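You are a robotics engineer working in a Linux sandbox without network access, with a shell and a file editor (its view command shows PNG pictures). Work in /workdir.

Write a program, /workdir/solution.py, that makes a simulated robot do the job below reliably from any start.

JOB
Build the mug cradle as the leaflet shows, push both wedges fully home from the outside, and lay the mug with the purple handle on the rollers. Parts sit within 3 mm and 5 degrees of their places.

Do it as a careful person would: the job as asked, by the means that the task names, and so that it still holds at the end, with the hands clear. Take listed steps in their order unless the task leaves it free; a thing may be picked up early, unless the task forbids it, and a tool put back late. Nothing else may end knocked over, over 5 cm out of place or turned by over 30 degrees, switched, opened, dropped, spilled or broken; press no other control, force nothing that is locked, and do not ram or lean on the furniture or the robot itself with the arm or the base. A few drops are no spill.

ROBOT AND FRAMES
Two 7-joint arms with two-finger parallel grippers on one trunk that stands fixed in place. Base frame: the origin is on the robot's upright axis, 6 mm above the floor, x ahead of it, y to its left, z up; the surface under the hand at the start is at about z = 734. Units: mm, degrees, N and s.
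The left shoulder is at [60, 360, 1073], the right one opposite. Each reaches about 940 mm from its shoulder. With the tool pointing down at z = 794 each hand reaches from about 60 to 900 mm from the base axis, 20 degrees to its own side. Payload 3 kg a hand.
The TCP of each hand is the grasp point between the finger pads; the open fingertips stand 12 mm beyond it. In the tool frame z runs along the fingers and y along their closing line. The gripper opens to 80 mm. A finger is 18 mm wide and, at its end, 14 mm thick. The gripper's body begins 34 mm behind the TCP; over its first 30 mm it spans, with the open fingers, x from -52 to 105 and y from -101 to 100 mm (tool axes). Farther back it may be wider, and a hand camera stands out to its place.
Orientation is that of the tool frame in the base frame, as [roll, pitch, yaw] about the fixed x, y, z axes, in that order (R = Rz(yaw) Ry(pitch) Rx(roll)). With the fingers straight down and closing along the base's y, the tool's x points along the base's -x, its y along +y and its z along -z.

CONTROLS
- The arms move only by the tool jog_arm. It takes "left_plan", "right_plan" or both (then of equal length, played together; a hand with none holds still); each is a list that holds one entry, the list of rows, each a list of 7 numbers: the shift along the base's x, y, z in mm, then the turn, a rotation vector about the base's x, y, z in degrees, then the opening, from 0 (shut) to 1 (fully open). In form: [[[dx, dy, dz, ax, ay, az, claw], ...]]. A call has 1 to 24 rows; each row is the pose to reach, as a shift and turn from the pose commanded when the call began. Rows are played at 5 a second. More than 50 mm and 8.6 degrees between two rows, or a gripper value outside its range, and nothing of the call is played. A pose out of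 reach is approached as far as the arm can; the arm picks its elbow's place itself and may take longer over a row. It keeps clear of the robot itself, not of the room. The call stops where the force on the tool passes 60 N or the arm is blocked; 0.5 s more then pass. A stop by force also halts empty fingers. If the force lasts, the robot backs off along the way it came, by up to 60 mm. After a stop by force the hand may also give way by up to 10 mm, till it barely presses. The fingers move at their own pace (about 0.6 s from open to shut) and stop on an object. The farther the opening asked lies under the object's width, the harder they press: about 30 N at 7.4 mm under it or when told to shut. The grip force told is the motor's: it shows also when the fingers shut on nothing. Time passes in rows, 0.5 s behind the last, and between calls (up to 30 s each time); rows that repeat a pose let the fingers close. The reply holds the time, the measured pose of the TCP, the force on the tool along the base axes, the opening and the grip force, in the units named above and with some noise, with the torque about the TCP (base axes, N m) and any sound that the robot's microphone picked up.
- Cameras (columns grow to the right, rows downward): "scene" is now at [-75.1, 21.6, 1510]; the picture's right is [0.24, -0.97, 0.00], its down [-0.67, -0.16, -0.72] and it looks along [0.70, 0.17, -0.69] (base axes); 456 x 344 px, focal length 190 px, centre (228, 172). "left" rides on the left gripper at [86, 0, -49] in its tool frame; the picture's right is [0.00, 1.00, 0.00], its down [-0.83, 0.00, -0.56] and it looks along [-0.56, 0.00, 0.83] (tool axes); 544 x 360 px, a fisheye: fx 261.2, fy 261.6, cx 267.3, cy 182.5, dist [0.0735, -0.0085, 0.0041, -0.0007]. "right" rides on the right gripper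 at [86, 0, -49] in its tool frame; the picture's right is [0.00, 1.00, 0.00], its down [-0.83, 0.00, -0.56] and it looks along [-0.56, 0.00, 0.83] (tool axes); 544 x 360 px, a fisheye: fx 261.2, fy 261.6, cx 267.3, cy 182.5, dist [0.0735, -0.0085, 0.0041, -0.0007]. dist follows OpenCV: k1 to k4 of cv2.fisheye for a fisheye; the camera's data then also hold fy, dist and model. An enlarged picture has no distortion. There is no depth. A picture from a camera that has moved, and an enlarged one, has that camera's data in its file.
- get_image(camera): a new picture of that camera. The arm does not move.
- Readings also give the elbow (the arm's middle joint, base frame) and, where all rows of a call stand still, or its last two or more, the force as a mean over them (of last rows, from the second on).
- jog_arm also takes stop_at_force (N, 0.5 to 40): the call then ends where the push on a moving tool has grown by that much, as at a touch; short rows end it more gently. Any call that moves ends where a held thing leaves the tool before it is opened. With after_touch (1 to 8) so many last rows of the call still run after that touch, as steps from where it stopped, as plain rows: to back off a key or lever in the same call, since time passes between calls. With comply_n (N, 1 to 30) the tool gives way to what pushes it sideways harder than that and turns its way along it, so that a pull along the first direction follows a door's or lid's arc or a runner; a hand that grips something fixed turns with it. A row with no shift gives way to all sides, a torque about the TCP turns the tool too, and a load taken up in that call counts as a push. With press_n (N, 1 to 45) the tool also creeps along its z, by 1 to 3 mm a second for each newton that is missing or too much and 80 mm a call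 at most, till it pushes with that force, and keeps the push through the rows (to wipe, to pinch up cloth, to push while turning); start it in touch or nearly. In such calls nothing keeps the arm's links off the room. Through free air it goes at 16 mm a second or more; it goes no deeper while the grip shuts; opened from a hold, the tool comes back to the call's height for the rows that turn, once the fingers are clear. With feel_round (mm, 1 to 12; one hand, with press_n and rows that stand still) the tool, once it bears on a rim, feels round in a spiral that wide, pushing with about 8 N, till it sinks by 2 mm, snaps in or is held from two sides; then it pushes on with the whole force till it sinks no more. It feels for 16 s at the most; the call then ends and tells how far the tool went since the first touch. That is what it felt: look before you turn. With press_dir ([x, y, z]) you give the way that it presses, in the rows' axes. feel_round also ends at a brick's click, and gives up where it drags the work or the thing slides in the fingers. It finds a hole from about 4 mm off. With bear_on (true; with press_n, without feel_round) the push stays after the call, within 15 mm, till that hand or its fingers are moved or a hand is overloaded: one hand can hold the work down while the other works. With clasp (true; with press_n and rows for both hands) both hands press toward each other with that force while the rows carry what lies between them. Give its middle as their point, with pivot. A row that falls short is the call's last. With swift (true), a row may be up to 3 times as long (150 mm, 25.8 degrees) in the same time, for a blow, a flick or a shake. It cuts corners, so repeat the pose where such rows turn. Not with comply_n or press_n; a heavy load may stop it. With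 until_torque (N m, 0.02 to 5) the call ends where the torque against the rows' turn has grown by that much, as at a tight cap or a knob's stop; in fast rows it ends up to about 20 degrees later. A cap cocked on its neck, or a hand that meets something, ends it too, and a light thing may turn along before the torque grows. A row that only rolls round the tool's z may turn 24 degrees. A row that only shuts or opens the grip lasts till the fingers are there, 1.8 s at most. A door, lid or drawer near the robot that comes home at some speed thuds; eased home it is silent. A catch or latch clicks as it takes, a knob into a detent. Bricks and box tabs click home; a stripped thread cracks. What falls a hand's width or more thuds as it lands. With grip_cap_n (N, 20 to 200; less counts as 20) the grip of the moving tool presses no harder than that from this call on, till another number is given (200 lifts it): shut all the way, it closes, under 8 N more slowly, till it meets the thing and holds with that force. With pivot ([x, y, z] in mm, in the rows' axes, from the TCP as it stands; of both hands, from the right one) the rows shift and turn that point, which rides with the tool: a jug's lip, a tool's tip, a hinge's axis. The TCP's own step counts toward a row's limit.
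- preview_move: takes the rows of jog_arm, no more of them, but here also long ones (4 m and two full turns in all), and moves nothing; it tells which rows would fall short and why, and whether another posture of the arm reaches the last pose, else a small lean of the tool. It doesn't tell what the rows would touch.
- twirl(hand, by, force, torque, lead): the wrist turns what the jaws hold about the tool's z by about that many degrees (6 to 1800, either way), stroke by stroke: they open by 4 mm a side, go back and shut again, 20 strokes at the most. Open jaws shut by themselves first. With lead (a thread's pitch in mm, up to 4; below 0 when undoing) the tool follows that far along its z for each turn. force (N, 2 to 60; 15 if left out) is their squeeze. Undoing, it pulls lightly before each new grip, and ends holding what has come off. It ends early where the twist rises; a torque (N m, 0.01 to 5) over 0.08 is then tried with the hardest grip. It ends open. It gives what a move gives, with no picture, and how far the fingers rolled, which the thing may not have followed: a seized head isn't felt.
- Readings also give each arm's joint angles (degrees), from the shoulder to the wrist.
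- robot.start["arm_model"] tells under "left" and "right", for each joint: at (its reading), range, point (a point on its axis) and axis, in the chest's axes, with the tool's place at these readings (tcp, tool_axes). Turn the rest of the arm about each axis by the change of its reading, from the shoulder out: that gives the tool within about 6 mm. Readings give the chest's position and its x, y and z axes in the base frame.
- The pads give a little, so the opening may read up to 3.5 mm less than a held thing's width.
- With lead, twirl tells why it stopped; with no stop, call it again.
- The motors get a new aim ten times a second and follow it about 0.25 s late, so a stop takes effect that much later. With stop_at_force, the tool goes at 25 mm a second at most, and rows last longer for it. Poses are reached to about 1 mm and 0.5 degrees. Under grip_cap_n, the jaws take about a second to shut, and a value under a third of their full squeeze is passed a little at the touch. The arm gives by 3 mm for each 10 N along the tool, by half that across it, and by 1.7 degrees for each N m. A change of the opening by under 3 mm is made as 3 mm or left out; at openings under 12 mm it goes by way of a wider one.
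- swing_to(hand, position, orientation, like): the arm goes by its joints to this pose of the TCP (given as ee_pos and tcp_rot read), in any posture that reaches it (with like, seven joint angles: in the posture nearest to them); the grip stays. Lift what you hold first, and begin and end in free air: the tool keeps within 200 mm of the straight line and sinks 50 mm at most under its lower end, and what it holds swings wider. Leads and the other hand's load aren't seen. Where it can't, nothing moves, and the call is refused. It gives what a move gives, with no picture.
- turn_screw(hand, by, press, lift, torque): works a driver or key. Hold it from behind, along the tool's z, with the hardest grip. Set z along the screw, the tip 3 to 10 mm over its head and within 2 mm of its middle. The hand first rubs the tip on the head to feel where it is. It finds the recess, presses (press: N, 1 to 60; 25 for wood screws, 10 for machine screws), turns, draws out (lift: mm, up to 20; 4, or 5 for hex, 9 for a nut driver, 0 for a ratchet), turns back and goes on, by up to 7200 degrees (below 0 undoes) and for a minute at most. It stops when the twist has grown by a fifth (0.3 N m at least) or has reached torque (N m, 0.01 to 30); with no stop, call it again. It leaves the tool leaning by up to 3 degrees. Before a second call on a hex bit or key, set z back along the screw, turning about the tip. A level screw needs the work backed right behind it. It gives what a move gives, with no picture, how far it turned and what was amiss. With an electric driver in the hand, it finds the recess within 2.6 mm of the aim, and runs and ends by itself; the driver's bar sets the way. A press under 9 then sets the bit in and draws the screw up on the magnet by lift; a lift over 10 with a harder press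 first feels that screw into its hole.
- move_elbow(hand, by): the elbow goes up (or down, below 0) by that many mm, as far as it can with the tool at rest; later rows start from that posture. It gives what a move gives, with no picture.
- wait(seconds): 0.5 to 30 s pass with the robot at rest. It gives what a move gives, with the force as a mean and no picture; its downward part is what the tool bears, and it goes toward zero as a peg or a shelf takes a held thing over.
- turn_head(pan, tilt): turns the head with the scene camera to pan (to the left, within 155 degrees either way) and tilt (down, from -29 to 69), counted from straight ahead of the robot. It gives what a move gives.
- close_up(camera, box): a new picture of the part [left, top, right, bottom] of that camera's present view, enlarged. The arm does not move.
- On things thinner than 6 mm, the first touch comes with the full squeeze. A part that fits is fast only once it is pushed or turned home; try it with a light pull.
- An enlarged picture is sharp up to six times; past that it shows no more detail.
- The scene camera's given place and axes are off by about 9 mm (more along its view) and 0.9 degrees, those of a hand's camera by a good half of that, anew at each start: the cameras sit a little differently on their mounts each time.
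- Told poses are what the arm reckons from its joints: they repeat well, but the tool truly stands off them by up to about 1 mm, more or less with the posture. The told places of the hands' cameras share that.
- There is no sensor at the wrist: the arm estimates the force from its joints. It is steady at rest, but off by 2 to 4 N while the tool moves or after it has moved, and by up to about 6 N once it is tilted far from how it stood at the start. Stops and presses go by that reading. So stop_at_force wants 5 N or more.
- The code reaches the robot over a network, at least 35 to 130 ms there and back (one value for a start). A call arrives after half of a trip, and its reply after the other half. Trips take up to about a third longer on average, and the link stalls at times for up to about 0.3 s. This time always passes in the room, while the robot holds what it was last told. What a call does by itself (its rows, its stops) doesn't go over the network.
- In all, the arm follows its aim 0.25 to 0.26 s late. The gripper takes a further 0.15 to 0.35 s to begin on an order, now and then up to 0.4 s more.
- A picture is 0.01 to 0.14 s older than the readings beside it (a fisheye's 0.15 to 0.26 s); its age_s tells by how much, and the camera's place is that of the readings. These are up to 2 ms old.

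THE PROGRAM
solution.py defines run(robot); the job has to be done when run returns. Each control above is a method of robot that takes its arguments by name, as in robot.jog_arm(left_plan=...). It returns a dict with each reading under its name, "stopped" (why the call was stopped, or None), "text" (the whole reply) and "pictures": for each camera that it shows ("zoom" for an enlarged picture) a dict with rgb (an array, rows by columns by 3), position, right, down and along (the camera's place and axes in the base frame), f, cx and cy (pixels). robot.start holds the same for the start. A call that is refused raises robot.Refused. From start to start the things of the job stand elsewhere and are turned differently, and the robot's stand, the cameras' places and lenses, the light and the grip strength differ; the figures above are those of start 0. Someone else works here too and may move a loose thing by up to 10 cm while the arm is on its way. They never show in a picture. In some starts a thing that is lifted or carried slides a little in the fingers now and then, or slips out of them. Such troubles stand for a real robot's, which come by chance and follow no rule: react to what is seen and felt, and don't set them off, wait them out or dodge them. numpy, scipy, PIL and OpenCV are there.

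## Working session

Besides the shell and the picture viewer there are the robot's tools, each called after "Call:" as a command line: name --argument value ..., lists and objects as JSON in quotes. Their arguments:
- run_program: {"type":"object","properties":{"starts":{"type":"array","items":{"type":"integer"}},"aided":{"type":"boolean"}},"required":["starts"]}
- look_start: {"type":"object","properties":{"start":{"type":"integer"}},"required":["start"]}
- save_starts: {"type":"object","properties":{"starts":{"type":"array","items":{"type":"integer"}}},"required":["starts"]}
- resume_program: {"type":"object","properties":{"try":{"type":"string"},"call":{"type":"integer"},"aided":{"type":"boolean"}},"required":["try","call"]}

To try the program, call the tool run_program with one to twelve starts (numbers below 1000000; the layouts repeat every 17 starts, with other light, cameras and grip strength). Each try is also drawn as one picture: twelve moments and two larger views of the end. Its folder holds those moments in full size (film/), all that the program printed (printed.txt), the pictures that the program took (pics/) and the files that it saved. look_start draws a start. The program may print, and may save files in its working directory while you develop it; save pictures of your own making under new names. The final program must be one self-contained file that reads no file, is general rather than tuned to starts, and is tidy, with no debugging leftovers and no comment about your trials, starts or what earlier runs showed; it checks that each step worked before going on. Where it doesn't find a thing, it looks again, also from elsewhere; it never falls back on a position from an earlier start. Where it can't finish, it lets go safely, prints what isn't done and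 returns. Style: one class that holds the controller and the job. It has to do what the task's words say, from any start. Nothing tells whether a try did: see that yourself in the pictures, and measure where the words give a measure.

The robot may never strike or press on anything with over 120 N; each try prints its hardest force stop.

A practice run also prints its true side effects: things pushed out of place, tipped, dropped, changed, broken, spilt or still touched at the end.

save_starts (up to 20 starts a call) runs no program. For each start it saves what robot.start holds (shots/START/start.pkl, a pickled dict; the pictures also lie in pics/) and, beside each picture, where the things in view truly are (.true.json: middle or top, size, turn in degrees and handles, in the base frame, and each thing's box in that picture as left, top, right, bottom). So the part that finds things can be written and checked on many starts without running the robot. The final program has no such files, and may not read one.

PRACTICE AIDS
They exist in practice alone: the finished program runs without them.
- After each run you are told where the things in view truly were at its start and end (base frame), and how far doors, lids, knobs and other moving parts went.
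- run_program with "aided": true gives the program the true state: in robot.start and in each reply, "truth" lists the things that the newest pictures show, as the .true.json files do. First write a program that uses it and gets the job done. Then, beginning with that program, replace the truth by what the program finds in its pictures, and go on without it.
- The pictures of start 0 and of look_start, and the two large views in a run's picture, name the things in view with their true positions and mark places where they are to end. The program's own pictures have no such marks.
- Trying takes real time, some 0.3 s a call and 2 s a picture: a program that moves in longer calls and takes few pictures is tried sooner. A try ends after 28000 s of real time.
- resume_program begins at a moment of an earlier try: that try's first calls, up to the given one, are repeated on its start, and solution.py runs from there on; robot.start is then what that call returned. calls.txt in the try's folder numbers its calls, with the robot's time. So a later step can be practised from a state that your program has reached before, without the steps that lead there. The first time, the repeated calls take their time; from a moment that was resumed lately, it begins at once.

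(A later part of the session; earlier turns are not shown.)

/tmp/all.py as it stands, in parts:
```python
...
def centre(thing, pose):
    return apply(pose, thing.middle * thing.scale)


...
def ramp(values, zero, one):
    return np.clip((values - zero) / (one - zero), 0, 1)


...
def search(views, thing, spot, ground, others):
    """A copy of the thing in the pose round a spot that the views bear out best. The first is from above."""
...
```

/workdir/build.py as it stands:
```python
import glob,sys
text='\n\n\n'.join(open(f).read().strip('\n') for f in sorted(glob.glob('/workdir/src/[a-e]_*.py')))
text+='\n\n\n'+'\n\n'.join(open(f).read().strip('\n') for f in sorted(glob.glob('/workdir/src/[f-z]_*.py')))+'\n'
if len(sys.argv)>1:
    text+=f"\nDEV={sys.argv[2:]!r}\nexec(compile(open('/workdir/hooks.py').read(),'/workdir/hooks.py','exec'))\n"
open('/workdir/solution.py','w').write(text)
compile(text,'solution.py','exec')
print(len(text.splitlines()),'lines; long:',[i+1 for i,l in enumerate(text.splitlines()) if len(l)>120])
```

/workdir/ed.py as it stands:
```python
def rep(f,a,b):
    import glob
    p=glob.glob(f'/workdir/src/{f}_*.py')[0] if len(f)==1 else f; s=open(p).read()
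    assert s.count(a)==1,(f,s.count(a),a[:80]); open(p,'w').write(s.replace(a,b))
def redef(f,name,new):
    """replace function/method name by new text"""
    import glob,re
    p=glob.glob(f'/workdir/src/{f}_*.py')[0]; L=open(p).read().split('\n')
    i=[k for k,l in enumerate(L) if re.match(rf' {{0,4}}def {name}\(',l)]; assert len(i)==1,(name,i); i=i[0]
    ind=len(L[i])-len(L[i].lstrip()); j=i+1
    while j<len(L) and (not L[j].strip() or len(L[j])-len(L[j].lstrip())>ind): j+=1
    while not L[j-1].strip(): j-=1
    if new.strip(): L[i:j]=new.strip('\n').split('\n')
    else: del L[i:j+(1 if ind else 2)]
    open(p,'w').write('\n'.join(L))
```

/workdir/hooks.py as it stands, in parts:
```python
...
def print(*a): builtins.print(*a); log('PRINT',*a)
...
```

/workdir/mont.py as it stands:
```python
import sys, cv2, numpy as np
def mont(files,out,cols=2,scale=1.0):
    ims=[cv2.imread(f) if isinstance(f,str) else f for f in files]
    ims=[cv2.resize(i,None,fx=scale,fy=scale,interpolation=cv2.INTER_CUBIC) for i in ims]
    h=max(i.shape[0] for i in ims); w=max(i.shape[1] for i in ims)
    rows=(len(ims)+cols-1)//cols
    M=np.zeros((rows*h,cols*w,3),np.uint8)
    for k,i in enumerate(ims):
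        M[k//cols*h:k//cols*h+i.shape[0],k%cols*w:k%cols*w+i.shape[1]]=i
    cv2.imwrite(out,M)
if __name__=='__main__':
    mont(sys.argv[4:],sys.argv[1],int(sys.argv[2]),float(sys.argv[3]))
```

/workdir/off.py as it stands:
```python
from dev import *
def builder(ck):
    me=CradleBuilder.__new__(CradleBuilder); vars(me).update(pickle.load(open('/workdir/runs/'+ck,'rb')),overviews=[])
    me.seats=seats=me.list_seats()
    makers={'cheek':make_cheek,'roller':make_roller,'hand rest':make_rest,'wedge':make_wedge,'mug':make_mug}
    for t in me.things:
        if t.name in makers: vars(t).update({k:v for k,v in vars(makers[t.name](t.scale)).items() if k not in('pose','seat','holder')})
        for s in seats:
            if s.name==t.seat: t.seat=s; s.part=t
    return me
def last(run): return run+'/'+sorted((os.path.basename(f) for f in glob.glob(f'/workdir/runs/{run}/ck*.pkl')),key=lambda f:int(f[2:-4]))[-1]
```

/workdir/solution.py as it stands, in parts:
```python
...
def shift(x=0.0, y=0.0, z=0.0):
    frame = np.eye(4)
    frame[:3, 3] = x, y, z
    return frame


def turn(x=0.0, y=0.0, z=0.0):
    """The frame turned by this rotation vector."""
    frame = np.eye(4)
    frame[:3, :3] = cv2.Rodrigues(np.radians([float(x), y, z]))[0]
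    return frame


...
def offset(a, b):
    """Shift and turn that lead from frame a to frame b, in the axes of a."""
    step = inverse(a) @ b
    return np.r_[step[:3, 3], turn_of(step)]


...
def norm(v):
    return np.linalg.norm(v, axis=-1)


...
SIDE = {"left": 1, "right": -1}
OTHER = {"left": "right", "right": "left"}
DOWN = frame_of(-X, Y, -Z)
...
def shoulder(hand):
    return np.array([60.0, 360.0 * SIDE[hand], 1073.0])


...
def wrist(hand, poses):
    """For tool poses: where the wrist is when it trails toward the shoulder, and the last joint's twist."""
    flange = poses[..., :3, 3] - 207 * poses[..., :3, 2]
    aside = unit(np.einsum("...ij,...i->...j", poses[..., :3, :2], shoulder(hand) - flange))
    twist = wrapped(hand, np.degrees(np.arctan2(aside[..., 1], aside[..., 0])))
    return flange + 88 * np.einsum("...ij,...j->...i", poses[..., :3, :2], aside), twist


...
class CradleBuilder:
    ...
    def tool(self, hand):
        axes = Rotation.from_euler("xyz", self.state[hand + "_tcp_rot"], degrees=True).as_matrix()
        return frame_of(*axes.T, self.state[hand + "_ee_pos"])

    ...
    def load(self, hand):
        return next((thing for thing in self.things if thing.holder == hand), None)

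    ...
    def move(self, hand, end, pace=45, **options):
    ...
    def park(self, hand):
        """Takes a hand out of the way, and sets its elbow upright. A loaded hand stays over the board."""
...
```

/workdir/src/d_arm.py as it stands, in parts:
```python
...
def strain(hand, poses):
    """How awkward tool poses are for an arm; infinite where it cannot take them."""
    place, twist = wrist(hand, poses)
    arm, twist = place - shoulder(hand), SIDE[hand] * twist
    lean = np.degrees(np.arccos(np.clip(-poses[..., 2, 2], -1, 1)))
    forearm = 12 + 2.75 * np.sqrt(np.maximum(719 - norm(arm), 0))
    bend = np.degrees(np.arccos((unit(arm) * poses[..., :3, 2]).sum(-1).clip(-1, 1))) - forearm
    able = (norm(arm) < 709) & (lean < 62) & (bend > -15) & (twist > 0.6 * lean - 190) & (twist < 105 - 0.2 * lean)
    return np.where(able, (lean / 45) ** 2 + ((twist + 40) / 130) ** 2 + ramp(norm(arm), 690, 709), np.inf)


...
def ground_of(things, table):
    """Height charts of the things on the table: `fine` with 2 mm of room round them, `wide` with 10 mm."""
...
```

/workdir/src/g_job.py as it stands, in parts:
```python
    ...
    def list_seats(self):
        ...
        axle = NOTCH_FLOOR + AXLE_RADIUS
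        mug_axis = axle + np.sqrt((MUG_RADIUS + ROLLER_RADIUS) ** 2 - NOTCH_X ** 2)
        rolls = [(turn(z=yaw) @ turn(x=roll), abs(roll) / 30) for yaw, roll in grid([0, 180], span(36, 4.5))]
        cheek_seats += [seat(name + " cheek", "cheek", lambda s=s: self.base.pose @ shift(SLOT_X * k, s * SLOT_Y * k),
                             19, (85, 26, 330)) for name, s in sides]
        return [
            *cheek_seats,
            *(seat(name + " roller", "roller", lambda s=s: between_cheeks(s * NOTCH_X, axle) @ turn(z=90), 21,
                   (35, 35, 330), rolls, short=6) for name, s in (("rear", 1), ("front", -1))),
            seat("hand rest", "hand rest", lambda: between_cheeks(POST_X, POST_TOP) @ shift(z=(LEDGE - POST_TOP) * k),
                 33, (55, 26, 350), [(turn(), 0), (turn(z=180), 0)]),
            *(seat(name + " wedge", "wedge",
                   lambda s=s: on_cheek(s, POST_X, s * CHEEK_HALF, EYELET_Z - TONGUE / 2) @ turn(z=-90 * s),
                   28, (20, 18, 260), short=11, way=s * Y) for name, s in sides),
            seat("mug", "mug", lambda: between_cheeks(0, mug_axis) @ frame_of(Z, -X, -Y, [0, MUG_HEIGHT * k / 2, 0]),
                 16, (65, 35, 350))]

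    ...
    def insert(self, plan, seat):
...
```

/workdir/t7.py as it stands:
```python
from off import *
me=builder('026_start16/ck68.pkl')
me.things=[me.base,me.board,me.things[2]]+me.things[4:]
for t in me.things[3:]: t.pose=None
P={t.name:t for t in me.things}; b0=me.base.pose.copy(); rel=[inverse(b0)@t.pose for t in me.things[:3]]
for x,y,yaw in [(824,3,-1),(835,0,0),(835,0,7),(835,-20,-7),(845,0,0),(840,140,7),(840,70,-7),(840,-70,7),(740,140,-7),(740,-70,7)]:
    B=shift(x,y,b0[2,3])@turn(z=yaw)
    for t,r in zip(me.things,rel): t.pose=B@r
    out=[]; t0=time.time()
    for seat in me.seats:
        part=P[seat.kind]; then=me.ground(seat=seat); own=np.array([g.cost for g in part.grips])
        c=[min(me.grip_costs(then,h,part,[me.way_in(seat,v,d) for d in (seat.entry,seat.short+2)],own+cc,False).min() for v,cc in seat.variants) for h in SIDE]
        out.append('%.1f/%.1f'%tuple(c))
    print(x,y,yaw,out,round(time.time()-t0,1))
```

```bash
cd /workdir && python3 - <<'E'
import json,glob
for s in (16,33,13,30,0,17,34):
    T=json.load(open(glob.glob(f'/workdir/shots/{s}/**/*scene.true.json',recursive=True)[0])); T=T if isinstance(T,list) else T.get('things',T)
    print(s,[(t['name'][-6:],t['size'],t.get('centre')) for t in T if 'wedge' in t['name'] or 'base' in t['name']])
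E
python3 build.py && cat >> solution.py <<'E'


def run(robot):
    me=CradleBuilder(robot)
    for hand in SIDE:
        me.park(OTHER[hand])
        for x in (865,872,876,880,884,888):
            T=shift(x,0,900)@turn(y=-31)@turn(x=-8*SIDE[hand])@turn(z=-90*SIDE[hand])@DOWN
            T=shift(x=6)@T
            ok=me.move(hand,T)
            print(hand,round(norm(wrist(hand,T)[0]-shoulder(hand))),ok,np.round(offset(T,me.tool(hand)),1),np.int32(me.state[hand+'_joint angles']))
E
```

```text
16 [(' wedge', [36.0, 8.0, 20.0], [729.0, 158.0, 766.0]), (' wedge', [36.0, 8.0, 20.0], [814.0, -257.0, 766.0]), ('e base', [201.0, 158.0, 19.0], [824.0, 3.0, 765.0])]
33 [(' wedge', [36.0, 8.0, 20.0], [729.0, 158.0, 766.0]), (' wedge', [36.0, 8.0, 20.0], [814.0, -257.0, 766.0]), ('e base', [201.0, 158.0, 19.0], [824.0, 3.0, 765.0])]
13 [(' wedge', [38.0, 8.0, 21.0], [617.0, 182.0, 758.0]), (' wedge', [38.0, 8.0, 21.0], [664.0, -38.0, 764.0]), ('e base', [208.0, 163.0, 20.0], [830.0, 134.0, 763.0])]
30 [(' wedge', [38.0, 8.0, 21.0], [617.0, 182.0, 758.0]), (' wedge', [38.0, 8.0, 21.0], [664.0, -39.0, 764.0]), ('e base', [208.0, 163.0, 20.0], [830.0, 133.0, 763.0])]
0 [(' wedge', [37.0, 8.0, 20.0], [627.0, 324.0, 756.0]), (' wedge', [37.0, 8.0, 20.0], [598.0, 203.0, 756.0]), ('e base', [205.0, 161.0, 19.0], [756.0, 75.0, 756.0])]
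17 [(' wedge', [37.0, 8.0, 20.0], [627.0, 324.0, 756.0]), (' wedge', [37.0, 8.0, 20.0], [598.0, 203.0, 756.0]), ('e base', [205.0, 161.0, 19.0], [756.0, 75.0, 756.0])]
34 [(' wedge', [37.0, 8.0, 20.0], [627.0, 324.0, 756.0]), (' wedge', [37.0, 8.0, 20.0], [598.0, 203.0, 756.0]), ('e base', [205.0, 161.0, 19.0], [756.0, 75.0, 756.0])]
1598 lines; long: [957, 963]
```

Call:
run_program --starts '[16]' --aided true

```text
start 16: the program ran to its end; ended at 33 s after 19 calls; force stops 0; side effects: none; picture: runs/027_start16/film.png
truly, at the start (base frame, mm): cradle cheek middle [846.0, 231.0, 819.0], turned -91.0 degrees; rubber roller middle [842.0, -158.0, 771.0], turned -1.0 degrees; locking wedge middle [729.0, 158.0, 766.0], turned 97.0 degrees; cradle cheek middle [844.0, 174.0, 819.0], turned -91.0 degrees; rubber roller middle [841.0, -218.0, 771.0], turned -1.0 degrees; locking wedge middle [814.0, -257.0, 766.0], turned -36.0 degrees; hand rest middle [685.0, 6.0, 763.0], turned -89.0 degrees; blank mug with a purple handle middle [706.0, 318.0, 801.0], turned -103.0 degrees; slotted block middle [859.0, 202.0, 763.0], turned -91.0 degrees; roller rest middle [842.0, -188.0, 759.0], turned -91.0 degrees; cradle parts board middle [787.0, 4.0, 750.0], turned -91.0 degrees; cradle base middle [824.0, 3.0, 765.0], turned -91.0 degrees
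truly, at the end (base frame, mm): cradle cheek middle [846.0, 231.0, 819.0], turned -91.0 degrees; rubber roller middle [842.0, -158.0, 771.0], turned -1.0 degrees; locking wedge middle [729.0, 158.0, 766.0], turned 97.0 degrees; cradle cheek middle [844.0, 174.0, 819.0], turned -91.0 degrees; rubber roller middle [841.0, -218.0, 771.0], turned -1.0 degrees; locking wedge middle [814.0, -257.0, 766.0], turned -36.0 degrees; hand rest middle [685.0, 6.0, 763.0], turned -89.0 degrees; blank mug with a purple handle middle [706.0, 318.0, 801.0], turned -103.0 degrees; cradle base middle [824.0, 3.0, 765.0], turned -91.0 degrees; cradle parts board middle [787.0, 4.0, 750.0], turned -91.0 degrees; mug cradle leaflet middle [1079.0, -73.0, 876.0], turned -94.0 degrees; roller rest middle [842.0, -188.0, 759.0], turned -91.0 degrees; slotted block middle [859.0, 202.0, 763.0], turned -91.0 degrees
left 705 True [-0.2  0.1  0.2  0.2 -0.1  0.2] [ 18  67  11  48 -23  34 -56]
left 712 True [ 0.4 -0.1 -0.8  0.1 -0.1  0.1] [ 18  70  12  43 -23  36 -57]
left 715 True [ 0.3 -0.1 -0.   0.1 -0.1  0.1] [ 19  73  12  38 -22  38 -59]
left 719 True [-0.2 -0.5 -0.1  0.   0.1 -0.3] [ 20  77  12  29 -21  42 -60]
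left 723 False [ 0.3 -3.7 -2.1 -0.1  0.1 -0.3] [ 21  80  10  23 -18  45 -62]
left 726 False [-1.  -6.9 -4.1 -0.  -0.1  0.1] [ 21  80  10  24 -18  44 -62]
right 705 True [-0.   1.   0.5  0.1  0.2 -0. ] [ 20  66   7  49 -19  33 -57]
right 712 True [-0.4  0.4 -0.2  0.2  0.2 -0. ] [ 20  69   8  43 -18  36 -58]
right 715 True [ 0.5  0.3 -0.3  0.2  0.2 -0. ] [ 20  72   8  39 -18  37 -59]
right 719 True [-0.   0.2 -1.   0.2  0.2 -0. ] [ 21  75   8  32 -17  40 -61]
right 723 False [ 1.   2.8 -2.2  0.2  0.2  0. ] [ 22  76   3  30 -11  41 -62]
right 726 False [ 0.8  6.  -3.9  0.1 -0.1  0.2] [ 23  79   3  26 -10  43 -63]
```

```bash
cd /workdir && cat > /tmp/e.py <<'E'
import sys; sys.path.insert(0,'/workdir')
from ed import *
rep('d','able = (norm(arm) < 709)','able = (norm(arm) < 716)')
rep('d','''    return np.where(able, (lean / 45) ** 2 + ((twist + 40) / 130) ** 2 + ramp(norm(arm), 690, 709), np.inf)''','''    stretch = np.interp(norm(arm), [690, 709, 716], [0, 1, 5])
    return np.where(able, (lean / 45) ** 2 + ((twist + 40) / 130) ** 2 + stretch, np.inf)''')
rep('g','rolls, short=6)','rolls, short=7)')
E
python3 /tmp/e.py; python3 t7.py | head -5; cat > tr4.py <<'E'
from dev import *
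makers={'cheek':make_cheek,'roller':make_roller,'hand rest':make_rest,'wedge':make_wedge,'mug':make_mug,'slotted block':make_rack}
def loadp(f):
    d=pickle.load(open(f,'rb'))
    for v in d['views']:
        v.rgb=np.float32(v.rgb); v.contrast=v.rgb@np.float32([[0.3, 0.8, 0.4], [0.5, -0.8, 0.4], [0.2, 0, -0.8]])
    for o in d['others']:
        if o.name in makers and o.name!='slotted block': m=makers[o.name](o.scale); o.shape=m.shape; o.solid=m.solid
    return d
if __name__=='__main__':
  for f in sys.argv[1:]:
    d=loadp(f); t=makers[d['name']](d['k']); t0=time.time()
    b=search(d['views'],t,d['spot'],ground_of([o for o in d['others'] if not o.holder],d['level']-12),d['others'])
    T=[u for u in d['truth'] if d['name'] in u['name'] and not(d['name']=='roller' and 'rest' in u['name'])]
    c=centre(b,b.pose); e=min((c-u['centre'] for u in T),key=norm) if T else None
    print(f[5:-4],'%.2f sup %.2f'%(b.score,b.support),None if e is None else e.round(1),round(time.time()-t0))
E
python3 tr4.py $(for r in runs/026* runs/024_start13; do ls $r/ov/*search_roller.pkl | head -3; done)
```

```text
824 3 -1 ['0.5/0.2', '0.2/0.9', '2.3/2.4', '1.0/1.1', '0.2/0.3', '1.6/0.0', '0.1/2.0', '2.4/2.5'] 0.9
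835 0 0 ['1.2/0.3', '0.3/1.2', '5.0/5.0', '1.7/1.7', '0.4/0.4', 'inf/0.1', '0.1/inf', '2.9/3.0'] 0.7
835 0 7 ['1.3/0.4', '0.3/0.5', '5.0/inf', '1.4/2.4', '0.4/0.7', 'inf/0.1', '0.0/3.8', '2.7/3.7'] 0.7
835 -20 -7 ['1.0/0.3', '0.4/1.3', 'inf/2.4', '2.9/1.0', '1.1/0.3', 'inf/0.0', '0.3/3.3', '4.0/2.4'] 0.7
845 0 0 ['1.2/0.5', '0.5/1.2', 'inf/inf', '3.4/3.4', '0.8/0.8', 'inf/0.1', '0.1/inf', '3.8/3.9'] 0.6
026_start10/ov/0051_search_roller 0.81 sup 0.92 [-0.2 -0.   0.8] 1
026_start10/ov/0057_search_roller 0.83 sup 0.94 [ 0.6 -0.   0.2] 1
026_start10/ov/0129_search_roller 0.70 sup 0.85 [-0.2 -1.   0.8] 1
026_start12/ov/0051_search_roller 0.75 sup 0.93 [ 1.2 -0.6 -0. ] 1
026_start12/ov/0057_search_roller 0.85 sup 0.97 [ 0.9  0.3 -0.2] 1
026_start12/ov/0128_search_roller 0.73 sup 0.90 [0.1 0.4 0. ] 1
026_start16/ov/0050_search_roller 0.81 sup 0.96 [ 0.8 -0.6 -1.4] 1
026_start16/ov/0056_search_roller 0.80 sup 0.92 [ 1.2 -0.3 -1.4] 1
026_start16/ov/0150_search_roller 0.67 sup 0.72 [ 0.6 -0.7 -1.9] 4
026_start3/ov/0051_search_roller 0.73 sup 0.90 [ 0.6 -0.9 -2.1] 1
026_start3/ov/0057_search_roller 0.79 sup 0.90 [ 0.1  0.  -0.5] 1
026_start3/ov/0155_search_roller 0.76 sup 0.93 [ 0.1 -0.6 -0.8] 1
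026_start4/ov/0051_search_roller 0.83 sup 0.95 [ 0.9 -0.6  0.2] 1
026_start4/ov/0057_search_roller 0.79 sup 0.91 [ 0.8  0.4 -0.3] 1
026_start4/ov/0129_search_roller 0.70 sup 0.86 [0.3 1.  0.5] 1
026_start5/ov/0052_search_roller 0.77 sup 0.85 [ 0.5  0.5 -1.6] 1
026_start5/ov/0058_search_roller 0.71 sup 0.77 [ 0.7  1.  -1.1] 4
026_start5/ov/0185_search_roller 0.81 sup 0.96 [ 0.4  0.6 -0.3] 1
024_start13/ov/0079_search_roller 0.83 sup 0.94 [ 0.2  0.7 -0.5] 1
024_start13/ov/0085_search_roller 0.81 sup 0.91 [ 0.4  1.  -0.2] 1
024_start13/ov/0135_search_roller 0.68 sup 0.85 [ 0.4  0.6 -0.2] 4
```

```bash
cd /workdir && python3 lint.py; python3 build.py dev && wc -l src/*.py && ls
```

```text
UNDEF side top
UNDEF a top
unused: ['run', '__init__']
unused local grip_costs {'self'}
1602 lines; long: [958, 964]
  168 src/a_geom.py
  113 src/b_shapes.py
  333 src/c_vis.py
  108 src/d_arm.py
  102 src/e_kit.py
  291 src/f_ctl.py
  482 src/g_job.py
 1597 total
__pycache__
ba0.py
build.py
col.py
dev.py
dims.pkl
dims.py
dims2.py
ed.py
exp1.py
exp_core.py
hooks.py
lg.sh
lib0.py
lint.py
mont.py
off.py
old
ov.sh
pics
runs
shots
solution.py
src
start0
t1.py
t2.py
t3.py
t4.py
t5.py
t6.py
t7.py
tr.py
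tr2.py
tr3.py
tr4.py
```

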